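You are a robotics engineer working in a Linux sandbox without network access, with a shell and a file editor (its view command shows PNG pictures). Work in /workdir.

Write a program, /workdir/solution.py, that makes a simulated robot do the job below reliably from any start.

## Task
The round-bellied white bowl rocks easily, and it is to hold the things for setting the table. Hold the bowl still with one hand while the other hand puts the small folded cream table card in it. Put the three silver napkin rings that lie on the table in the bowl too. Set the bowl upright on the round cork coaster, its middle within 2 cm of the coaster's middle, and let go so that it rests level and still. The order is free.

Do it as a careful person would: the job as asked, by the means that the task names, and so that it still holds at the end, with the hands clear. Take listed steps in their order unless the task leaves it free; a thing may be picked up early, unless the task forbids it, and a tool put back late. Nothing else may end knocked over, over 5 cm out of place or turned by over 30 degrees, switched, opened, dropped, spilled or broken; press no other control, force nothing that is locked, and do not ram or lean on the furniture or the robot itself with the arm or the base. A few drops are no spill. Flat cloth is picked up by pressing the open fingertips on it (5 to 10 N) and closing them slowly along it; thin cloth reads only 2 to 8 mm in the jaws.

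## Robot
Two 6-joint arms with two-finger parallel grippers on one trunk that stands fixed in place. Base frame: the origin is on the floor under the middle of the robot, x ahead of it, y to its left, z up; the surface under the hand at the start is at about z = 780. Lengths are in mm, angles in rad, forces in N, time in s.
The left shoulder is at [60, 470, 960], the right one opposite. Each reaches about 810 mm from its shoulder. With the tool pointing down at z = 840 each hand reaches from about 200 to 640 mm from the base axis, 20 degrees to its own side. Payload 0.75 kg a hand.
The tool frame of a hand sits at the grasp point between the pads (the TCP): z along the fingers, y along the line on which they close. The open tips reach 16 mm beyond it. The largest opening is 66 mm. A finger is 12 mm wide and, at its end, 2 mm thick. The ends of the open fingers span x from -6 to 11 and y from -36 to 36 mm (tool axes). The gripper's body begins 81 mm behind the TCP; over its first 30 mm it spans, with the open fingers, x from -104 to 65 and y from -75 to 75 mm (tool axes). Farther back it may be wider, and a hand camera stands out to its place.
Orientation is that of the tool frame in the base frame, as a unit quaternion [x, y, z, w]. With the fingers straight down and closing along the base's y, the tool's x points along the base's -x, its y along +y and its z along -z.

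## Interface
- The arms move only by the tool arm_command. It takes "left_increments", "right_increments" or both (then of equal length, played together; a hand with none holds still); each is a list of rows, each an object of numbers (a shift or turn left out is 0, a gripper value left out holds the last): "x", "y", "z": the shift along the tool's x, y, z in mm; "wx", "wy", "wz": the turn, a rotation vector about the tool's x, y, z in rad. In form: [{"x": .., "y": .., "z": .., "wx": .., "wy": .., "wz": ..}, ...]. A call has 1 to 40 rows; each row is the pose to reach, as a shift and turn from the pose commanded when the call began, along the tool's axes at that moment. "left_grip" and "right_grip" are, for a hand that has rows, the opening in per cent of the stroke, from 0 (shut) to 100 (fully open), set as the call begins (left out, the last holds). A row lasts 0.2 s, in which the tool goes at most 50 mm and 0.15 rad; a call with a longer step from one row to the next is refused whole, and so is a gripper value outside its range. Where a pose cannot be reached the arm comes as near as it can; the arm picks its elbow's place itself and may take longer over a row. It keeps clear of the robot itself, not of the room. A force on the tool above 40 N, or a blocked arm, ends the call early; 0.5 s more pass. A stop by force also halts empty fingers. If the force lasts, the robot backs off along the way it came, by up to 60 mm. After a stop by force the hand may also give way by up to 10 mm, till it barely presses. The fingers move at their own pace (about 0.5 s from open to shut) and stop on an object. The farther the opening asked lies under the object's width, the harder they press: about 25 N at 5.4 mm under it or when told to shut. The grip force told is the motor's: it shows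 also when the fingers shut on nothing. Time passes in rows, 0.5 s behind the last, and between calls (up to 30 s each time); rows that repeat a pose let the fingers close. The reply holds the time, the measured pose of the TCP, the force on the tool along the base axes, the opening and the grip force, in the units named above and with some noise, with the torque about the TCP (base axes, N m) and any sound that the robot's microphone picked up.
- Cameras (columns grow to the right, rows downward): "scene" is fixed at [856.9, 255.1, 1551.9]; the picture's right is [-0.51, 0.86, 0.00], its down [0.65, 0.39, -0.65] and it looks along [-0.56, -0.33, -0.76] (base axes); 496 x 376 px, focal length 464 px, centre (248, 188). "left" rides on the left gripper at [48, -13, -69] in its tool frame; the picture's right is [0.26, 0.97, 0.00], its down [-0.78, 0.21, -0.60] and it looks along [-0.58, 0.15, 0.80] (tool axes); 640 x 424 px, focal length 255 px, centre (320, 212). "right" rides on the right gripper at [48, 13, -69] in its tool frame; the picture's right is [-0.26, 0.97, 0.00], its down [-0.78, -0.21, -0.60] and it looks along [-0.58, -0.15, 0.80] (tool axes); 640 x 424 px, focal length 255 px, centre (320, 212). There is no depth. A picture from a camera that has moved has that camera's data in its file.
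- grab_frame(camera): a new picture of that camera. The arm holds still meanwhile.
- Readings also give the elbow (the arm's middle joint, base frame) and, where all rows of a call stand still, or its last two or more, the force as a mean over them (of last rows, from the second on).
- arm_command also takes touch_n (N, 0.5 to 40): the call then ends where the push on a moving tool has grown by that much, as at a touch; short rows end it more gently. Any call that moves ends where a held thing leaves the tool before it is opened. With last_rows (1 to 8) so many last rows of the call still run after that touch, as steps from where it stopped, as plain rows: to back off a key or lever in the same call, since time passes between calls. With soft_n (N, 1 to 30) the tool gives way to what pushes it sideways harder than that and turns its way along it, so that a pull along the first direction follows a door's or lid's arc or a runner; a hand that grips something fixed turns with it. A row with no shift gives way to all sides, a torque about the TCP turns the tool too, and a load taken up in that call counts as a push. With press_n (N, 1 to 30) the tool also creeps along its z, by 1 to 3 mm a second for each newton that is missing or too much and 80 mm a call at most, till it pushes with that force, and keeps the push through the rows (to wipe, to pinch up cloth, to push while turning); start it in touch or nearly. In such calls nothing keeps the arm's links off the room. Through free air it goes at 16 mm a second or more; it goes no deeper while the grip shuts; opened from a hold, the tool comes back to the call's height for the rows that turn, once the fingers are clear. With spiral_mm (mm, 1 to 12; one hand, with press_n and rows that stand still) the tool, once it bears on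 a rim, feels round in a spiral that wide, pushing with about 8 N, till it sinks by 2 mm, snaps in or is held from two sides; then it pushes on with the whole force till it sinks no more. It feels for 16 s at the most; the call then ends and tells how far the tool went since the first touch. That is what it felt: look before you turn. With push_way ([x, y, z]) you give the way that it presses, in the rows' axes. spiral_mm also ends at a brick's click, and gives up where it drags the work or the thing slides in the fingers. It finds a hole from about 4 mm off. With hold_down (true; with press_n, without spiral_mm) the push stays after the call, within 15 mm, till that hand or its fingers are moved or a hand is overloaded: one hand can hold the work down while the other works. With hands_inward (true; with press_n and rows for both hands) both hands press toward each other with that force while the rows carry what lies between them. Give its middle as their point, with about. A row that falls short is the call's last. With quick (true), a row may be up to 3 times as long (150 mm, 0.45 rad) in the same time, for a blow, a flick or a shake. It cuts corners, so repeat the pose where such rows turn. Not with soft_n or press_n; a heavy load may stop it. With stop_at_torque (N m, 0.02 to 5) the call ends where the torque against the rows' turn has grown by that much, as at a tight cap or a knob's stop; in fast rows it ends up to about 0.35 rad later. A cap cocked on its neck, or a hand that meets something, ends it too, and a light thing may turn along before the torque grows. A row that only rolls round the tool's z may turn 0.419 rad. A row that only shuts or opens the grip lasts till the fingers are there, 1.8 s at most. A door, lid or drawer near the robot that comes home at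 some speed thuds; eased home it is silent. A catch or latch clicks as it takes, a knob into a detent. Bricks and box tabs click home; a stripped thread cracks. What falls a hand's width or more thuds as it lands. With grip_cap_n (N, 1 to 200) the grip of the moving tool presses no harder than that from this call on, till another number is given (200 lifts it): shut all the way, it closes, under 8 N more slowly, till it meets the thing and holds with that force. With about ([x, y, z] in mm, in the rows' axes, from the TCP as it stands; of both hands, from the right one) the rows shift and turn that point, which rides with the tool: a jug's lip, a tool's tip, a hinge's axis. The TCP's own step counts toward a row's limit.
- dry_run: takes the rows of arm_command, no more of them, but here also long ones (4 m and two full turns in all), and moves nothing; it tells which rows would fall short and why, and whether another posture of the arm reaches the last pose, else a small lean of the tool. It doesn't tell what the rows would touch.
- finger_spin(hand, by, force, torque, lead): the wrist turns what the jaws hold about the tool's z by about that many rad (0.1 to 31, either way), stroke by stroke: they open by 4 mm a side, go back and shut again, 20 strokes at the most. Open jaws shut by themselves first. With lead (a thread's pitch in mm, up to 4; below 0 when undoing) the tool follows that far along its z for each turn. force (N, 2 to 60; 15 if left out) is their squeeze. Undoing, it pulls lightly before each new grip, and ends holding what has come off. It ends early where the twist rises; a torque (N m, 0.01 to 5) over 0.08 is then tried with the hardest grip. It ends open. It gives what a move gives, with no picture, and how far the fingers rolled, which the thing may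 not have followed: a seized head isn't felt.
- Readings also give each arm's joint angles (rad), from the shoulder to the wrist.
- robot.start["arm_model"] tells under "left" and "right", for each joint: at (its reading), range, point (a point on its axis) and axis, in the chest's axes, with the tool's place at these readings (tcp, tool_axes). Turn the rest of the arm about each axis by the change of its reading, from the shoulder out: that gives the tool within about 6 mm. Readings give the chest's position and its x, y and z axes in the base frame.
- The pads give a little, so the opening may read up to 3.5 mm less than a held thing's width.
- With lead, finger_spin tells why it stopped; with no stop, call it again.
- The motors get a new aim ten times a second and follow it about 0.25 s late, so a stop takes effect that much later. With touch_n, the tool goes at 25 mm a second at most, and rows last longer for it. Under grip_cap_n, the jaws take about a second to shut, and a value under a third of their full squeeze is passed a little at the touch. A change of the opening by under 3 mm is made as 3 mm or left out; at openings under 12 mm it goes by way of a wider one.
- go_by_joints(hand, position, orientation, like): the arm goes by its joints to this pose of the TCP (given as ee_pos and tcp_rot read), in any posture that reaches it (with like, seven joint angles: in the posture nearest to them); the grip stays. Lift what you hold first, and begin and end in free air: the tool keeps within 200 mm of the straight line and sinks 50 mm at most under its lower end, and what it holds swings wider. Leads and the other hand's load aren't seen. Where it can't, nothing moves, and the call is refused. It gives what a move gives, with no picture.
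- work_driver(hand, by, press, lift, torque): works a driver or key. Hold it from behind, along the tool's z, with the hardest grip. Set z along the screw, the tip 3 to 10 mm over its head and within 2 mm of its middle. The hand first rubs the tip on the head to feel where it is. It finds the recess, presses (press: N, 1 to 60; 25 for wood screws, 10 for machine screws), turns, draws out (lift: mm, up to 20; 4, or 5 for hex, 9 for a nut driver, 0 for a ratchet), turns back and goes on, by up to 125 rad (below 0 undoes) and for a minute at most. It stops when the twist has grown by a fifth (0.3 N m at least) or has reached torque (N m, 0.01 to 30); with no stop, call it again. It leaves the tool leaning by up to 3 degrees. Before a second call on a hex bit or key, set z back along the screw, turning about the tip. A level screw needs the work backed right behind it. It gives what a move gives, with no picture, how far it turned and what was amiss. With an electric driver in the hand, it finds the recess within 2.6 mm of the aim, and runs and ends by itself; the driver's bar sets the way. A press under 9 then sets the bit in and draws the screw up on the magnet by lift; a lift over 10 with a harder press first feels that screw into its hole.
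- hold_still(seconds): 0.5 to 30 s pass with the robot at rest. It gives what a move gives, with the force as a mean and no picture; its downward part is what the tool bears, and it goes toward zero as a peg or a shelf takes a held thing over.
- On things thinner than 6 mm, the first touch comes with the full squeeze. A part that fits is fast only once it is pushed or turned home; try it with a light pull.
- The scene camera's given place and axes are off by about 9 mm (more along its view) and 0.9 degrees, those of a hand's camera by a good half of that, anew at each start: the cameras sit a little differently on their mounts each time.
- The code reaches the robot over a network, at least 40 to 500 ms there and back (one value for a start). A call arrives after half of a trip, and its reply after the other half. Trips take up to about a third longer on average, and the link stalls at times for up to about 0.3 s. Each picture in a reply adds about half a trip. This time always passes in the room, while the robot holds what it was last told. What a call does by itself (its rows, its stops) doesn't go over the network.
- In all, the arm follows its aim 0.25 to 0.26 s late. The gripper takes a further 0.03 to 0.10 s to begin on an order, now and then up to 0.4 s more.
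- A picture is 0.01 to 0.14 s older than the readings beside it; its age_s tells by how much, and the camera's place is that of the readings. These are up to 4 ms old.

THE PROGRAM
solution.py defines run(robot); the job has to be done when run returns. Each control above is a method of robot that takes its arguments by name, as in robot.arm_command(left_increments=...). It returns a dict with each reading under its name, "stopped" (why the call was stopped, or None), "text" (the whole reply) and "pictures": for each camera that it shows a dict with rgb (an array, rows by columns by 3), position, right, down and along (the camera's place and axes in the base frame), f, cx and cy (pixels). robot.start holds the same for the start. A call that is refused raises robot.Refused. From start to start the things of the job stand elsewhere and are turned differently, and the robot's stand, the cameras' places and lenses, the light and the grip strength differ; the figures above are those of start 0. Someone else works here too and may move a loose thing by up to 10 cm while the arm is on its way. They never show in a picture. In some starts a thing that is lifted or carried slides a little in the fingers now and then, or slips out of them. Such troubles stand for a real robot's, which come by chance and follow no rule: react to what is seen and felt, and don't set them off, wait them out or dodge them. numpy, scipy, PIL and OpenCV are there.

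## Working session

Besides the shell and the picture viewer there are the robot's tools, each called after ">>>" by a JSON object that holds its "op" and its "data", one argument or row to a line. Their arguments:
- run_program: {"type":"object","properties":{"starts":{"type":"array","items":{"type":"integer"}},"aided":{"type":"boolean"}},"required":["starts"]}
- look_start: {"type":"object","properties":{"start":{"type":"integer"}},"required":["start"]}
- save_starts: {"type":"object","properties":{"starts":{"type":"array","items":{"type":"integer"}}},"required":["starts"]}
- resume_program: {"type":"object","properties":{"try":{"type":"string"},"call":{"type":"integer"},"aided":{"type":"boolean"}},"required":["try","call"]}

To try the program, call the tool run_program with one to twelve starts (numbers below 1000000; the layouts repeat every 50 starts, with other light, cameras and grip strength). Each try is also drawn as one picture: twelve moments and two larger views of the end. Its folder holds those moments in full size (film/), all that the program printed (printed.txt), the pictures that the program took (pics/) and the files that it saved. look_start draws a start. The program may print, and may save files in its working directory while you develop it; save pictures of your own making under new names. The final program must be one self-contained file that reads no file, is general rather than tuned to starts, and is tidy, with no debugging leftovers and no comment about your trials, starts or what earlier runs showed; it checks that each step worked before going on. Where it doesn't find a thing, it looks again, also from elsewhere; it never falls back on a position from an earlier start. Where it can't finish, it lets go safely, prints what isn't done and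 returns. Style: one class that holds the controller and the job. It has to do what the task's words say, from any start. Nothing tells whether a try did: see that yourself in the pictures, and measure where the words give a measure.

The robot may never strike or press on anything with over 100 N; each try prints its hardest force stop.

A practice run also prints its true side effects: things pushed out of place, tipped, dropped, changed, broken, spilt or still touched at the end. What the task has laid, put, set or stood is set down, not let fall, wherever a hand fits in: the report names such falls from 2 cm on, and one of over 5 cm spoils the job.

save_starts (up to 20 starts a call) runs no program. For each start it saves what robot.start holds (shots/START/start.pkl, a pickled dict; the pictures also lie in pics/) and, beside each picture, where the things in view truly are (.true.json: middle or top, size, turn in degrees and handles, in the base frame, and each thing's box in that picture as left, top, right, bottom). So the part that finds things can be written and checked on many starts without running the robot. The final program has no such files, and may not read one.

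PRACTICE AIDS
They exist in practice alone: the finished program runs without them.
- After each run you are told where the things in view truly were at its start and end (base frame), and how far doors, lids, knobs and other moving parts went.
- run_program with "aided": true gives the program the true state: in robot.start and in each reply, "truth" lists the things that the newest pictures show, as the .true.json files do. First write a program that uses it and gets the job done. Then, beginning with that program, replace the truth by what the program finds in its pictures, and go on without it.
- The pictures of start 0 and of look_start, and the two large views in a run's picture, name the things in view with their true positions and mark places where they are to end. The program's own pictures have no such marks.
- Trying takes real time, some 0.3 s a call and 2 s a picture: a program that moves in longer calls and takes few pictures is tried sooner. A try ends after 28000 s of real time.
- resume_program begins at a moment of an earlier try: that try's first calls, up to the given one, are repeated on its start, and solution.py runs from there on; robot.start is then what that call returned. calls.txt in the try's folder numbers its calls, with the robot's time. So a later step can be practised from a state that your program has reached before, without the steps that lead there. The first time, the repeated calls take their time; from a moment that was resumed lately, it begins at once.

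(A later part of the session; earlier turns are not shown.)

>>> {"op": "run_program", "data": {
  "starts": [152,153,154,155,156,157,158,159,160,161,162,163],
  "aided": true
}}

```text
start 152: the program ran to its end; ended at 194 s after 135 calls; force stops 0; side effects: none; picture: runs/049_start152/film.png
truly, at the start (base frame, mm): cereal bowl middle [427.0, -31.0, 814.0], turned -30.0 degrees; table card middle [281.0, 140.0, 808.0], turned 15.0 degrees; bowl top [427.0, -31.0, 788.0], turned -30.0 degrees; napkin ring middle [413.0, 209.0, 794.0], turned -51.0 degrees; napkin ring middle [305.0, 357.0, 794.0], turned 121.0 degrees; napkin ring middle [520.0, 177.0, 794.0], turned 33.0 degrees; coaster top [512.0, -292.0, 786.0], turned 55.0 degrees; coaster middle [512.0, -292.0, 783.0], turned 55.0 degrees; glue-stained coverless book middle [741.0, -60.0, 860.0], turned 0.0 degrees; thin coverless book middle [743.0, -89.0, 865.0], turned 0.0 degrees; tall coverless book middle [743.0, -28.0, 864.0], turned 0.0 degrees; short pale coverless book middle [743.0, 1.0, 854.0], turned 0.0 degrees; dark carved bookend middle [739.0, 174.0, 878.0], turned -180.0 degrees; short tan coverless book middle [742.0, 34.0, 853.0], turned 0.0 degrees; medium white pumpkin middle [645.0, 465.0, 833.0], turned -172.0 degrees
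truly, at the end (base frame, mm): cereal bowl middle [507.0, -292.0, 820.0], turned -68.0 degrees; table card middle [495.0, -291.0, 845.0], turned 88.0 degrees; bowl top [507.0, -292.0, 794.0], turned -68.0 degrees; napkin ring middle [526.0, -320.0, 826.0], turned -90.0 degrees; napkin ring middle [497.0, -285.0, 808.0], turned 149.0 degrees; napkin ring middle [527.0, -272.0, 822.0], turned -69.0 degrees; coaster top [512.0, -292.0, 786.0], turned 55.0 degrees; coaster middle [512.0, -292.0, 783.0], turned 55.0 degrees; green candle lighter middle [675.0, -627.0, 790.0], turned 0.0 degrees
truly, parts that move: lighter gas slider slides from 0 (shut) to 12 (open) mm: 0 at the start, 0 to 0 on the way, 0 at the end; lighter trigger slides from 0 (shut) to 9 (open) mm: -0 at the start, -0 to -0 on the way, -0 at the end

start 153: the program ran to its end; ended at 326 s after 204 calls; force stops 0; side effects: none; picture: runs/049_start153/film.png
truly, at the start (base frame, mm): cereal bowl middle [486.0, -186.0, 814.0], turned -152.0 degrees; table card middle [459.0, 96.0, 808.0], turned -175.0 degrees; bowl top [486.0, -186.0, 788.0], turned -152.0 degrees; napkin ring middle [468.0, -9.0, 794.0], turned -174.0 degrees; napkin ring middle [414.0, 189.0, 794.0], turned -52.0 degrees; napkin ring middle [556.0, 191.0, 794.0], turned -167.0 degrees; coaster top [481.0, -371.0, 786.0], turned 84.0 degrees; coaster middle [481.0, -371.0, 783.0], turned 84.0 degrees
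truly, at the end (base frame, mm): cereal bowl middle [482.0, -369.0, 820.0], turned -177.0 degrees; table card middle [469.0, -371.0, 846.0], turned 96.0 degrees; bowl top [482.0, -369.0, 794.0], turned -177.0 degrees; napkin ring middle [470.0, -369.0, 808.0], turned 151.0 degrees; napkin ring middle [508.0, -392.0, 827.0], turned -52.0 degrees; napkin ring middle [504.0, -342.0, 830.0], turned 143.0 degrees; coaster top [481.0, -371.0, 786.0], turned 84.0 degrees; coaster middle [481.0, -371.0, 783.0], turned 84.0 degrees; medium white pumpkin middle [645.0, 365.0, 833.0], turned -172.0 degrees; shed antler middle [591.0, 662.0, 861.0], turned 84.0 degrees
truly, parts that move: lighter gas slider slides from 0 (shut) to 12 (open) mm: 0 at the start, 0 to 0 on the way, 0 at the end
c59 Mishap: the bowl is not where it was.
c95 Mishap: the bowl slid in the right hand.

start 154: the program ran to its end; ended at 189 s after 131 calls; force stops 0; side effects: none; picture: runs/049_start154/film.png
truly, at the start (base frame, mm): cereal bowl middle [496.0, -108.0, 814.0], turned -152.0 degrees; table card middle [329.0, 149.0, 808.0], turned 178.0 degrees; bowl top [496.0, -108.0, 788.0], turned -152.0 degrees; napkin ring middle [616.0, 60.0, 794.0], turned 172.0 degrees; napkin ring middle [343.0, 271.0, 794.0], turned 176.0 degrees; napkin ring middle [431.0, 256.0, 794.0], turned -145.0 degrees; coaster top [572.0, -281.0, 786.0], turned -171.0 degrees; coaster middle [572.0, -281.0, 783.0], turned -171.0 degrees
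truly, at the end (base frame, mm): cereal bowl middle [574.0, -280.0, 820.0], turned 143.0 degrees; table card middle [567.0, -271.0, 845.0], turned 32.0 degrees; bowl top [574.0, -280.0, 794.0], turned 143.0 degrees; napkin ring middle [608.0, -293.0, 828.0], turned 19.0 degrees; napkin ring middle [563.0, -315.0, 826.0], turned 102.0 degrees; napkin ring middle [570.0, -269.0, 808.0], turned -169.0 degrees; coaster top [572.0, -281.0, 786.0], turned -171.0 degrees; coaster middle [572.0, -281.0, 783.0], turned -171.0 degrees; medium white pumpkin middle [695.0, 415.0, 833.0], turned -172.0 degrees
truly, parts that move: lighter gas slider slides from 0 (shut) to 12 (open) mm: 0 at the start, 0 to 0 on the way, 0 at the end

start 155: the program ran to its end; ended at 225 s after 146 calls; force stops 0; side effects: none; picture: runs/049_start155/film.png
truly, at the start (base frame, mm): cereal bowl middle [398.0, -122.0, 814.0], turned 60.0 degrees; table card middle [412.0, 41.0, 808.0], turned -14.0 degrees; bowl top [398.0, -122.0, 788.0], turned 60.0 degrees; napkin ring middle [574.0, -20.0, 794.0], turned 152.0 degrees; napkin ring middle [314.0, 179.0, 794.0], turned -140.0 degrees; napkin ring middle [555.0, 272.0, 794.0], turned 162.0 degrees; coaster top [410.0, -423.0, 786.0], turned 91.0 degrees
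truly, at the end (base frame, mm): cereal bowl middle [413.0, -424.0, 820.0], turned 32.0 degrees; table card middle [401.0, -425.0, 844.0], turned -85.0 degrees; bowl top [413.0, -424.0, 794.0], turned 32.0 degrees; napkin ring middle [440.0, -447.0, 829.0], turned -125.0 degrees; napkin ring middle [401.0, -425.0, 808.0], turned -98.0 degrees; napkin ring middle [437.0, -399.0, 826.0], turned 54.0 degrees; coaster top [410.0, -423.0, 786.0], turned 90.0 degrees; coaster middle [410.0, -423.0, 783.0], turned 90.0 degrees; medium white pumpkin middle [695.0, 415.0, 833.0], turned -172.0 degrees
c21 Mishap: the card is not where it was.

start 156: the program ran to its end; ended at 236 s after 158 calls; force stops 0; side effects: none; picture: runs/049_start156/film.png
truly, at the start (base frame, mm): cereal bowl middle [347.0, -179.0, 814.0], turned 60.0 degrees; table card middle [398.0, 19.0, 808.0], turned -178.0 degrees; bowl top [347.0, -179.0, 788.0], turned 60.0 degrees; napkin ring middle [523.0, -107.0, 794.0], turned -57.0 degrees; napkin ring middle [332.0, 155.0, 794.0], turned 97.0 degrees; napkin ring middle [406.0, 209.0, 794.0], turned 99.0 degrees; coaster top [295.0, -368.0, 786.0], turned -62.0 degrees; coaster middle [295.0, -368.0, 783.0], turned -62.0 degrees; dark carved bookend middle [739.0, 74.0, 878.0], turned -180.0 degrees; short tan coverless book middle [742.0, -66.0, 853.0], turned 0.0 degrees
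truly, at the end (base frame, mm): cereal bowl middle [292.0, -366.0, 820.0], turned 43.0 degrees; table card middle [279.0, -365.0, 845.0], turned 88.0 degrees; napkin ring middle [314.0, -342.0, 823.0], turned -43.0 degrees; napkin ring middle [274.0, -364.0, 816.0], turned 99.0 degrees; napkin ring middle [313.0, -393.0, 820.0], turned 90.0 degrees; coaster middle [295.0, -367.0, 783.0], turned -63.0 degrees
c31 Mishap: the bowl is not where it was.
c44 Mishap: the bowl slid in the right hand.

start 157: the program ran to its end; ended at 336 s after 207 calls; force stops 0; side effects: none; picture: runs/049_start157/film.png
truly, at the start (base frame, mm): cereal bowl middle [453.0, -124.0, 814.0], turned 13.0 degrees; table card middle [288.0, 31.0, 808.0], turned -172.0 degrees; bowl top [453.0, -124.0, 788.0], turned 13.0 degrees; napkin ring middle [583.0, 8.0, 794.0], turned -84.0 degrees; napkin ring middle [289.0, 127.0, 794.0], turned -97.0 degrees; napkin ring middle [403.0, 233.0, 794.0], turned -138.0 degrees; coaster top [456.0, -326.0, 786.0], turned -64.0 degrees; coaster middle [456.0, -326.0, 783.0], turned -64.0 degrees
truly, at the end (base frame, mm): cereal bowl middle [459.0, -324.0, 820.0], turned 2.0 degrees; table card middle [445.0, -327.0, 845.0], turned 102.0 degrees; bowl top [459.0, -324.0, 794.0], turned 2.0 degrees; napkin ring middle [481.0, -295.0, 830.0], turned -52.0 degrees; napkin ring middle [447.0, -323.0, 808.0], turned -39.0 degrees; napkin ring middle [486.0, -346.0, 826.0], turned -133.0 degrees; coaster top [456.0, -326.0, 786.0], turned -64.0 degrees; coaster middle [456.0, -326.0, 783.0], turned -64.0 degrees
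c17 Mishap: the card is not where it was.
c173 Mishap: the card slipped out of the left hand.

start 158: the program ran to its end; ended at 362 s after 246 calls; force stops 0; side effects: none; picture: runs/049_start158/film.png
truly, at the start (base frame, mm): cereal bowl middle [468.0, -156.0, 814.0], turned 0.0 degrees; table card middle [394.0, 46.0, 808.0], turned -13.0 degrees; bowl top [468.0, -156.0, 788.0], turned 0.0 degrees; napkin ring middle [505.0, -24.0, 794.0], turned -78.0 degrees; napkin ring middle [366.0, 216.0, 794.0], turned -55.0 degrees; napkin ring middle [604.0, 131.0, 794.0], turned 147.0 degrees; coaster top [373.0, -335.0, 786.0], turned 55.0 degrees; coaster middle [373.0, -335.0, 783.0], turned 55.0 degrees
truly, at the end (base frame, mm): cereal bowl middle [386.0, -331.0, 820.0], turned -70.0 degrees; table card middle [349.0, -17.0, 791.0], turned 34.0 degrees; bowl top [386.0, -331.0, 794.0], turned -70.0 degrees; napkin ring middle [376.0, -324.0, 808.0], turned -146.0 degrees; napkin ring middle [409.0, -354.0, 826.0], turned -55.0 degrees; napkin ring middle [399.0, -303.0, 824.0], turned -28.0 degrees; coaster top [373.0, -332.0, 786.0], turned 54.0 degrees; coaster middle [373.0, -332.0, 783.0], turned 54.0 degrees
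truly, parts that move: lighter trigger slides from 0 (shut) to 9 (open) mm: -0 at the start, -0 to -0 on the way, -0 at the end; lighter gas slider slides from 0 (shut) to 12 (open) mm: 0 at the start, 0 to 0 on the way, 0 at the end
c120 Mishap: the left hand stopped: out of reach.
c163 Mishap: the card slipped out of the left hand.

start 159: the program ran to its end; ended at 323 s after 190 calls; force stops 0; side effects: none; picture: runs/049_start159/film.png
truly, at the start (base frame, mm): cereal bowl middle [433.0, -160.0, 814.0], turned -68.0 degrees; table card middle [300.0, 4.0, 808.0], turned 31.0 degrees; bowl top [433.0, -160.0, 788.0], turned -68.0 degrees; napkin ring middle [518.0, 33.0, 794.0], turned 50.0 degrees; napkin ring middle [264.0, 97.0, 794.0], turned -12.0 degrees; napkin ring middle [353.0, 227.0, 794.0], turned 175.0 degrees; coaster top [361.0, -495.0, 786.0], turned 75.0 degrees; coaster middle [361.0, -495.0, 783.0], turned 75.0 degrees; thin coverless book middle [743.0, -189.0, 865.0], turned 0.0 degrees; glue-stained coverless book middle [741.0, -160.0, 860.0], turned 0.0 degrees; brown carved bookend middle [746.0, -323.0, 878.0], turned 0.0 degrees; tall coverless book middle [743.0, -128.0, 864.0], turned 0.0 degrees; dark carved bookend middle [739.0, 74.0, 878.0], turned -180.0 degrees
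truly, at the end (base frame, mm): cereal bowl middle [363.0, -497.0, 820.0], turned -102.0 degrees; table card middle [351.0, -497.0, 845.0], turned 90.0 degrees; bowl top [363.0, -497.0, 794.0], turned -102.0 degrees; napkin ring middle [381.0, -476.0, 821.0], turned -21.0 degrees; napkin ring middle [385.0, -523.0, 826.0], turned 119.0 degrees; napkin ring middle [353.0, -491.0, 808.0], turned -130.0 degrees; coaster top [361.0, -495.0, 786.0], turned 75.0 degrees; coaster middle [361.0, -495.0, 783.0], turned 75.0 degrees
truly, parts that move: lighter gas slider slides from 0 (shut) to 12 (open) mm: 0 at the start, 0 to 0 on the way, 0 at the end
c134 Mishap: the card slipped out of the left hand.

start 160: the program ran to its end; ended at 364 s after 229 calls; force stops 0; side effects: none; picture: runs/049_start160/film.png
truly, at the start (base frame, mm): cereal bowl middle [505.0, -23.0, 814.0], turned -96.0 degrees; table card middle [451.0, 169.0, 808.0], turned 27.0 degrees; bowl top [505.0, -23.0, 788.0], turned -96.0 degrees; napkin ring middle [571.0, 121.0, 794.0], turned -130.0 degrees; napkin ring middle [275.0, 352.0, 794.0], turned -42.0 degrees; napkin ring middle [280.0, 219.0, 794.0], turned 89.0 degrees; coaster top [502.0, -321.0, 786.0], turned 83.0 degrees; medium white pumpkin middle [645.0, 465.0, 833.0], turned -172.0 degrees; dark carved bookend middle [739.0, 174.0, 878.0], turned -180.0 degrees
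truly, at the end (base frame, mm): cereal bowl middle [503.0, -319.0, 820.0], turned -89.0 degrees; table card middle [494.0, -315.0, 847.0], turned -82.0 degrees; bowl top [503.0, -319.0, 794.0], turned -89.0 degrees; napkin ring middle [527.0, -291.0, 830.0], turned 87.0 degrees; napkin ring middle [529.0, -342.0, 826.0], turned 64.0 degrees; napkin ring middle [491.0, -317.0, 808.0], turned 157.0 degrees; coaster top [502.0, -321.0, 786.0], turned 83.0 degrees; coaster middle [502.0, -321.0, 783.0], turned 83.0 degrees; lighter gas slider middle [589.0, -621.0, 802.0], slid to 0.0 (shut 0.0, open 12.0); green candle lighter middle [675.0, -627.0, 790.0], turned 0.0 degrees
truly, parts that move: lighter gas slider slides from 0 (shut) to 12 (open) mm: 0 at the start, 0 to 0 on the way, 0 at the end; lighter trigger slides from 0 (shut) to 9 (open) mm: -0 at the start, -0 to -0 on the way, -0 at the end
c127 Mishap: the card slipped out of the left hand.
c159 Mishap: the card slipped out of the left hand.

start 161: the program ran to its end; ended at 267 s after 149 calls; force stops 0; side effects: none; picture: runs/049_start161/film.png
truly, at the start (base frame, mm): cereal bowl middle [412.0, -107.0, 814.0], turned -13.0 degrees; table card middle [300.0, 64.0, 808.0], turned -144.0 degrees; bowl top [412.0, -107.0, 788.0], turned -13.0 degrees; napkin ring middle [563.0, 4.0, 794.0], turned -35.0 degrees; napkin ring middle [291.0, 236.0, 794.0], turned 160.0 degrees; napkin ring middle [458.0, 212.0, 794.0], turned 45.0 degrees; coaster top [503.0, -388.0, 786.0], turned -97.0 degrees; coaster middle [503.0, -388.0, 783.0], turned -97.0 degrees; thin coverless book middle [743.0, -139.0, 865.0], turned 0.0 degrees; glue-stained coverless book middle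 [741.0, -110.0, 860.0], turned 0.0 degrees; tall coverless book middle [743.0, -78.0, 864.0], turned 0.0 degrees; dark carved bookend middle [739.0, 124.0, 878.0], turned -180.0 degrees
truly, at the end (base frame, mm): cereal bowl middle [505.0, -391.0, 820.0], turned -58.0 degrees; table card middle [493.0, -390.0, 845.0], turned -94.0 degrees; bowl top [505.0, -391.0, 794.0], turned -58.0 degrees; napkin ring middle [531.0, -366.0, 829.0], turned -104.0 degrees; napkin ring middle [529.0, -415.0, 826.0], turned 160.0 degrees; napkin ring middle [493.0, -388.0, 808.0], turned 69.0 degrees; coaster top [503.0, -388.0, 786.0], turned -97.0 degrees; coaster middle [503.0, -388.0, 783.0], turned -97.0 degrees
truly, parts that move: lighter gas slider slides from 0 (shut) to 12 (open) mm: 0 at the start, 0 to 0 on the way, 0 at the end

start 162: the program ran to its end; ended at 277 s after 180 calls; force stops 0; side effects: none; picture: runs/049_start162/film.png
truly, at the start (base frame, mm): cereal bowl middle [458.0, -205.0, 814.0], turned 89.0 degrees; table card middle [307.0, 48.0, 808.0], turned 8.0 degrees; bowl top [458.0, -205.0, 788.0], turned 89.0 degrees; napkin ring middle [515.0, -63.0, 794.0], turned 158.0 degrees; napkin ring middle [362.0, 212.0, 794.0], turned -178.0 degrees; napkin ring middle [412.0, 134.0, 794.0], turned -98.0 degrees; coaster top [459.0, -363.0, 786.0], turned 95.0 degrees; coaster middle [459.0, -363.0, 783.0], turned 95.0 degrees; thin coverless book middle [743.0, -189.0, 865.0], turned 0.0 degrees; glue-stained coverless book middle [741.0, -160.0, 860.0], turned 0.0 degrees; tall coverless book middle [743.0, -128.0, 864.0], turned 0.0 degrees; short pale coverless book middle [743.0, -99.0, 854.0], turned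 0.0 degrees; short tan coverless book middle [742.0, -66.0, 853.0], turned 0.0 degrees; dark carved bookend middle [739.0, 74.0, 878.0], turned -180.0 degrees; brown carved bookend middle [746.0, -323.0, 878.0], turned 0.0 degrees
truly, at the end (base frame, mm): cereal bowl middle [463.0, -359.0, 820.0], turned 67.0 degrees; table card middle [451.0, -360.0, 845.0], turned 101.0 degrees; bowl top [463.0, -359.0, 794.0], turned 67.0 degrees; napkin ring middle [477.0, -335.0, 821.0], turned 168.0 degrees; napkin ring middle [452.0, -355.0, 808.0], turned -114.0 degrees; napkin ring middle [488.0, -381.0, 826.0], turned -22.0 degrees; coaster top [459.0, -363.0, 786.0], turned 95.0 degrees; coaster middle [459.0, -363.0, 783.0], turned 95.0 degrees; medium white pumpkin middle [645.0, 365.0, 833.0], turned -172.0 degrees; shed antler middle [591.0, 662.0, 861.0], turned 84.0 degrees
truly, parts that move: lighter gas slider slides from 0 (shut) to 12 (open) mm: 0 at the start, 0 to 0 on the way, 0 at the end
c126 Mishap: the card slipped out of the left hand.

start 163: the program ran to its end; ended at 224 s after 146 calls; force stops 0; side effects: none; picture: runs/049_start163/film.png
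truly, at the start (base frame, mm): cereal bowl middle [460.0, -106.0, 814.0], turned 32.0 degrees; table card middle [259.0, 84.0, 808.0], turned 79.0 degrees; bowl top [460.0, -106.0, 788.0], turned 32.0 degrees; napkin ring middle [340.0, 47.0, 794.0], turned 112.0 degrees; napkin ring middle [387.0, 157.0, 794.0], turned -59.0 degrees; napkin ring middle [486.0, 156.0, 794.0], turned -101.0 degrees; coaster top [440.0, -339.0, 786.0], turned 51.0 degrees; coaster middle [440.0, -339.0, 783.0], turned 51.0 degrees; thin coverless book middle [743.0, -139.0, 865.0], turned 0.0 degrees; glue-stained coverless book middle [741.0, -110.0, 860.0], turned 0.0 degrees; brown carved bookend middle [746.0, -273.0, 878.0], turned 0.0 degrees; tall coverless book middle [743.0, -78.0, 864.0], turned 0.0 degrees; short pale coverless book middle [743.0, -49.0, 854.0], turned 0.0 degrees; short tan coverless book middle [742.0, -16.0, 853.0], turned 0.0 degrees
truly, at the end (base frame, mm): cereal bowl middle [436.0, -337.0, 820.0], turned 37.0 degrees; table card middle [429.0, -331.0, 849.0], turned 118.0 degrees; bowl top [436.0, -337.0, 794.0], turned 37.0 degrees; napkin ring middle [467.0, -351.0, 825.0], turned 141.0 degrees; napkin ring middle [425.0, -334.0, 808.0], turned 18.0 degrees; napkin ring middle [442.0, -309.0, 823.0], turned 158.0 degrees; coaster top [440.0, -339.0, 786.0], turned 51.0 degrees; coaster middle [440.0, -339.0, 783.0], turned 51.0 degrees
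truly, parts that move: lighter gas slider slides from 0 (shut) to 12 (open) mm: 0 at the start, 0 to 0 on the way, 0 at the end
c36 Mishap: the bowl slid in the right hand.
```

```bash
cd /workdir; ls runs | tail -15; cat runs/049_start158/trace.txt | cut -c1-220 | tail -150
```

```text
048_start125
048_start138
048_start151
049_start152
049_start153
049_start154
049_start155
049_start156
049_start157
049_start158
049_start159
049_start160
049_start161
049_start162
049_start163
 201.9 c136       cmd l 3 [392. 147. 827.] o 21.0 F [  9. -11.  -6.]
 203.1 c137       cmd l 4 [394. 145. 826.] o 21.0 F [ 1. -2.  8.]
 204.5 c138       cmd l 2 [394. 145. 825.] o 21.3 F [-11.   9.   7.]
 205.6 c139       cmd l 2 [397. 145. 824.] o 21.6 F [-8.  9.  3.]
 206.6 c139 let_go left
 206.6 c140       cmd l 5 [397. 144. 824.] o 36.4 F [-9.  9.  1.]
 208.4 c141       cmd l 7 [369. 172. 883.] o 36.4 F [  9. -10.  -5.]
 210.4 c141 put_card card[410. 130.]
 210.4 c141 take bowl[368. -21.]
 210.4 c142       cmd l 10 [284. 429. 976.] o 36.4 F [11. -3.  1.]
 213.0 c143       cmd r 11 [ 404. -115.  934.] o 36.1 F [-14. -13.  -3.]
 215.8 c144       cmd r 3 [ 403. -106.  904.] o 36.1 F [3. 3. 7.]
 216.9 c145     seek #37 bowl 35 q1.00 s0.56 [368. -18. 781.] d [-0.  3.  1.] tilt [-1.  0.] 0.1s
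 216.9 c146       cmd r 5 [396. -92. 855.] o 36.1 F [4. 2. 6.]
 218.8 c147     seek #38 bowl 15 q0.92 s0.44 [367. -19. 780.] d [-1.  1.  0.] tilt [0. 0.] 0.0s
 218.8 c148       cmd r 5 [394. -86. 822.] o 35.8 F [ 0. -2.  7.]
 220.5 c149       cmd r 5 [392. -84. 823.] o 13.7 F [-3. -4.  9.]
 222.3 c149 take card[410. 130.]
 222.3 c150       cmd l 9 [361. 183. 912.] o 46.5 F [-7.  8.  1.]
 224.6 c151       cmd l 3 [368. 174. 881.] o 46.5 F [-7.  9.  2.]
 225.8 c152     seek #39 card 35 q0.79 s1.00 [408. 132. 779.] d [-2.  2. -1.] tilt [1. 0.] 0.2s
 225.8 c153       cmd l 4 [385. 152. 860.] o 46.5 F [-8.  9.  2.]
 227.5 c154     seek #40 card 15 q0.68 s1.00 [409. 132. 780.] d [ 2. -1. -0.] tilt [-1. -0.] 0.1s
 227.5 c155       cmd l 5 [394. 142. 827.] o 46.5 F [-9.  7.  4.]
 229.3 c156       cmd l 2 [397. 144. 827.] o 46.5 F [-10.   8.   2.]
 230.2 c157       cmd l 5 [398. 144. 827.] o 18.8 F [-6.  5.  3.]
 233.8 c157 lift left
 233.8 c158       cmd l 3 [392. 150. 828.] o 19.3 F [10. -9. -8.]
 235.0 c159       cmd l 15 [470. 142. 904.] o 19.3 F [-23.   9.   1.]
 238.6 c160     seek #41 bowl 40 q1.02 s0.49 [368. -25. 785.] d [ 2. -6.  5.] tilt [ 2. -1.] 0.1s
 238.6 c161       cmd l 4 [459. 112. 899.] o 19.3 F [-12.   7.   3.]
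 240.1 c162     seek #42 bowl 15 q0.96 s0.46 [370. -21. 780.] d [-1. -0.  0.] tilt [ 0. -0.] 0.0s
 240.1 c163       cmd l 14 [354.  47. 883.] o 2.8 F [ 8. -8. -2.] stopped in row 11 (left hand): the held thing left the tool; the commanded pose is now the measured one
 243.1 c163 PRINT Mishap: the card slipped out of the left hand.
 243.1 c163 free_hands
 243.1 c164       cmd l 5 [354.  50. 885.] o 35.3 F [ 5. -1.  2.]
 244.9 c165       cmd l 8 [404. 104. 930.] o 36.1 F [-2.  0. -8.]
 247.0 c166   TRUE before bowl bowl [370. -22. 815.] tilt 1 card[-60.  16. 854.]t25 ring[ -5. -12. 803.]t1 ring[ 29.  17. 822.]t26 ring[-16.  17. 815.]t63
 247.0 c166 let_go right
 247.0 c167       cmd r 5 [394. -84. 824.] o 27.4 F [-2. -3. -1.]
 248.9 c168       cmd r 8 [ 399. -106.  910.] o 27.7 F [-2. -0. -9.]
 251.1 c169   TRUE after bowl [369. -22. 814.] tilt 0 card[-66.   4. 856.]t30 ring[ -7. -10. 802.]t0 ring[ 27.  21. 820.]t27 ring[-21.  18. 816.]t55
 251.1 c169 track_down bowl[370. -21.]
 251.1 c169 find bowl[370. -21.]
 251.1 c169 look_round bowl[370. -21.]
 251.1 c170       cmd l 13 [ 291.  423. 1004.] o 36.1 F [11. -3.  4.]
 254.5 c171       cmd r 8 [346. -57. 988.] o 65.5 F [-13. -20.  -8.]
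 256.7 c172     seek #45 bowl 135 q0.77 s1.00 [373. -22. 780.] d [ 3. -1. -0.] tilt [ 0. -0.] 0.9s
 256.7 c172     seek #45 card 45 q0.32 s1.00 [307.  28. 781.] d [-22.   8.   1.] tilt [0. 0.] 0.1s
 256.7 c172 track_down card[328.  20.]
 256.7 c172 look_round bowl[374. -22.]
 256.7 c173       cmd r 2 [348. -55. 988.] o 65.5 F [-15. -19.  -8.]
 258.8 c174     seek #46 bowl 135 q0.76 s1.00 [373. -22. 780.] d [-0. -0. -0.] tilt [-0. -0.] 0.8s
 258.8 c174     seek #46 card 45 q0.34 s1.00 [308.  30. 779.] d [-20.  10.  -1.] tilt [0. 0.] 0.1s
 258.8 c174      shows_card True
 258.8 c174 set_on_coaster
 258.8 c174 take bowl[374. -22.]
 258.8 c175       cmd r 8 [ 409. -112.  932.] o 36.7 F [18. 14.  0.]
 262.0 c176       cmd r 3 [ 410. -106.  918.] o 36.7 F [4. 1. 7.]
 263.1 c177     seek #47 bowl 35 q0.72 s0.60 [372. -19. 782.] d [-3.  3.  2.] tilt [-0. -1.] 0.1s
 263.1 c178       cmd r 6 [404. -92. 853.] o 36.7 F [2. 1. 6.]
 265.3 c179     seek #48 bowl 15 q0.73 s0.39 [373. -19. 779.] d [-1.  1. -1.] tilt [0. 1.] 0.0s
 265.3 c180       cmd r 5 [400. -83. 824.] o 36.4 F [4. 1. 7.]
 267.0 c181       cmd r 2 [398. -84. 820.] o 36.4 F [6. 2. 6.]
 268.0 c182       cmd r 5 [395. -82. 821.] o 13.2 F [2. 3. 8.]
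 269.8 c182 lift right
 269.8 c183       cmd r 7 [391. -84. 847.] o 8.4 F [ -0.   1. -14.]
 271.8 c184       cmd r 12 [ 389. -339.  864.] o 9.0 F [ 16.   5. -10.]
 274.8 c185     seek #49 coaster 35 q0.83 s0.50 [ 379. -328.  778.] d [-4.  3. -2.] tilt [ 1. -2.] 0.1s
 274.8 c186       cmd r 2 [ 391. -351.  868.] o 9.0 F [-11.  -1.  -7.]
 276.0 c187     seek #50 coaster 15 q0.95 s0.42 [ 382. -327.  782.] d [-0. -0.  2.] tilt [ 0. -0.] 0.0s
 276.0 c187 set_down right
 276.0 c188       cmd r 3 [ 401. -386.  873.] o 9.0 F [-15.   0.  -5.]
 277.3 c189       cmd r 4 [ 407. -386.  851.] o 9.0 F [ 3. -1.  5.]
 278.7 c190       cmd r 6 [ 406. -390.  836.] o 10.1 F [ 5. -3. 23.]
 280.5 c191       cmd r 4 [ 406. -391.  834.] o 10.9 F [ 2. -5. 34.]
 281.9 c192   TRUE before bowl bowl [ 392. -324.  822.] tilt 4 ring[-10.  -9. 810.]t4 ring[ 23.  24. 825.]t28 ring[-25.  17. 827.]t51
 281.9 c192 let_go right
 281.9 c193       cmd r 5 [ 396. -391.  816.] o 28.3 F [ 3. -2. 11.]
 283.8 c194       cmd r 9 [ 401. -411.  903.] o 28.0 F [ -1.   1. -10.]
 286.1 c195   TRUE after bowl [ 398. -332.  820.] tilt 0 ring[-10.  -4. 808.]t0 ring[ 29.  20. 826.]t32 ring[-18.  25. 824.]t52
 286.1 c195 inspect
 286.1 c196       cmd r 13 [ 296. -240.  918.] o 66.1 F [ -6. -12.  -2.]
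 289.5 c197     seek #53 bowl 40 q0.95 s0.79 [ 417. -344.  800.] d [ 36. -17.  14.] tilt [0. 3.] 0.2s
 289.5 c197      coaster_under [ 385. -344.  780.] [ 411. -343.  786.]
 289.5 c198       cmd r 29 [ 447. -431.  923.] o 66.1 F [-16.   3.  -1.]
 296.2 c199     seek #54 bowl 40 q0.94 s0.92 [ 390. -317.  789.] d [-21.  25.   3.] tilt [-2.  0.] 0.1s
 296.2 c199      coaster_under [ 364. -323.  780.] [ 389. -322.  786.]
 296.2 c199 set_on_coaster
 296.2 c199 take bowl[ 389. -322.]
 296.2 c200       cmd r 18 [ 422. -416.  945.] o 36.1 F [16. -1.  0.]
 300.7 c201       cmd r 3 [ 422. -405.  923.] o 36.1 F [ 3. -2.  7.]
 301.9 c202     seek #55 bowl 35 q1.00 s0.64 [ 402. -325.  779.] d [13. -3. -7.] tilt [-1. -0.] 0.1s
 301.9 c203       cmd r 6 [ 427. -401.  860.] o 36.1 F [ 2. -0.  6.]
 303.9 c204     seek #56 bowl 15 q0.72 s0.43 [ 403. -327.  785.] d [ 1.  1. -1.] tilt [0. 0.] 0.0s
 303.9 c205       cmd r 5 [ 424. -393.  827.] o 35.8 F [ 4. -2.  8.]
 305.6 c206       cmd r 5 [ 424. -392.  827.] o 14.0 F [ 7. -2. 11.]
 307.4 c206 lift right
 307.4 c207       cmd r 6 [ 423. -387.  861.] o 9.5 F [  2.   2. -14.]
 309.2 c208       cmd r 4 [ 385. -338.  866.] o 9.5 F [18.  3. -9.]
 310.6 c209     seek #57 coaster 35 q0.88 s0.50 [ 377. -329.  780.] d [-0. -1. -0.] tilt [ 1. -2.] 0.1s
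 310.6 c210       cmd r 2 [ 390. -353.  871.] o 9.5 F [-11.  -1.  -7.]
 311.7 c211     seek #58 coaster 15 q1.00 s0.42 [ 381. -328.  780.] d [ 0. -0. -0.] tilt [ 0. -0.] 0.0s
 311.7 c211 set_down right
 311.7 c212       cmd r 3 [ 400. -389.  873.] o 9.5 F [-16.  -1.  -4.]
 313.0 c213       cmd r 4 [ 405. -390.  849.] o 9.5 F [-2.  0.  1.]
 314.4 c214       cmd r 6 [ 407. -393.  833.] o 11.8 F [ 6. -4. 15.]
 316.2 c215       cmd r 4 [ 404. -395.  828.] o 13.2 F [11. -7. 20.]
 317.6 c216   TRUE before bowl bowl [ 389. -333.  820.] tilt 0 ring[ -8.  -9. 808.]t0 ring[ 24.  19. 828.]t44 ring[-25.  15. 823.]t57
 317.6 c216 let_go right
 317.6 c217       cmd r 5 [ 396. -393.  818.] o 28.3 F [3. 0. 6.]
 319.4 c218       cmd r 8 [ 399. -413.  906.] o 28.0 F [-1.  0. -9.]
 321.6 c219   TRUE after bowl [ 387. -333.  820.] tilt 0 ring[ -8.  -8. 808.]t0 ring[ 22.  25. 828.]t43 ring[-24.  17. 823.]t57
 321.6 c219 inspect
 321.6 c220       cmd r 14 [ 389. -449.  912.] o 66.1 F [6. 0. 1.]
 325.1 c221     seek #61 bowl 40 q0.99 s0.88 [ 390. -315.  796.] d [ 9. 12. 10.] tilt [-1.  2.] 0.1s
 325.1 c221      coaster_under [ 371. -319.  780.] [ 385. -317.  786.]
 325.1 c222       cmd r 25 [ 295. -240.  924.] o 66.1 F [-4. -9.  0.]
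 330.9 c223     seek #62 bowl 40 q0.95 s0.90 [ 401. -352.  790.] d [ 16. -35.   4.] tilt [ 3. -0.] 0.1s
 330.9 c223      coaster_under [ 386. -344.  780.] [ 401. -345.  786.]
 330.9 c223 set_on_coaster
 330.9 c223 take bowl[ 401. -345.]
 330.9 c224       cmd r 13 [ 427. -439.  950.] o 36.1 F [-15.   1.  -4.]
 334.3 c225       cmd r 3 [ 430. -432.  919.] o 36.1 F [ 2. -1.  6.]
 335.5 c226     seek #63 bowl 35 q0.98 s0.62 [ 391. -321.  783.] d [-10.  24.  -3.] tilt [-3. -1.] 0.1s
 335.5 c227       cmd r 6 [ 413. -402.  861.] o 36.1 F [ 2. -1.  6.]
 337.5 c228     seek #64 bowl 15 q0.70 s0.43 [ 393. -327.  786.] d [0. 2. 0.] tilt [-0.  0.] 0.0s
 337.5 c229       cmd r 5 [ 412. -394.  826.] o 36.1 F [ 3. -1.  6.]
 339.2 c230       cmd r 5 [ 412. -391.  827.] o 12.9 F [ 2.  0. 11.]
 341.0 c230 lift right
 341.0 c231       cmd r 6 [ 410. -387.  861.] o 8.4 F [ -1.   1. -14.]
 342.8 c232       cmd r 4 [ 384. -338.  866.] o 8.4 F [15.  3. -8.]
 344.1 c233     seek #65 coaster 35 q0.92 s0.50 [ 378. -328.  779.] d [-0. -1. -1.] tilt [ 1. -1.] 0.1s
 344.1 c234       cmd r 2 [ 388. -351.  868.] o 8.4 F [ -8.   0. -10.]
 345.3 c235     seek #66 coaster 15 q1.00 s0.38 [ 379. -327.  784.] d [-0.  0.  4.] tilt [ 0. -0.] 0.0s
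 345.3 c235 set_down right
 345.3 c236       cmd r 3 [ 399. -387.  874.] o 8.4 F [-12.   0.  -7.]
 346.6 c237       cmd r 4 [ 405. -386.  852.] o 8.4 F [ 3. -2.  3.]
 348.0 c238       cmd r 6 [ 402. -390.  836.] o 10.4 F [ 4. -3. 16.]
 349.8 c239       cmd r 3 [ 400. -392.  829.] o 12.0 F [ 6. -2. 15.]
 351.0 c240   TRUE before bowl bowl [ 386. -330.  821.] tilt 2 ring[ -8.  -9. 809.]t2 ring[ 30.  16. 827.]t82 ring[-22.  19. 823.]t59
 351.0 c240 let_go right
 351.0 c241       cmd r 5 [ 394. -393.  821.] o 28.3 F [ 2. -1.  3.]
 352.9 c242       cmd r 8 [ 399. -414.  908.] o 28.3 F [ -0.   1. -10.]
 355.1 c243   TRUE after bowl [ 386. -331.  820.] tilt 0 ring[ -9.  -8. 808.]t0 ring[ 27.  18. 826.]t84 ring[-25.  18. 824.]t52
 355.1 c243 inspect
 355.1 c244       cmd r 14 [ 388. -449.  914.] o 66.1 F [ 5. -1.  0.]
 358.6 c245     seek #69 bowl 40 q1.00 s0.88 [ 387. -314.  793.] d [ 7. 13.  7.] tilt [-0.  1.] 0.1s
 358.6 c245      coaster_under [ 371. -316.  780.] [ 383. -314.  786.]
 358.6 c246       cmd r 15 [ 296. -424.  991.] o 66.1 F [13.  1.  1.]
```

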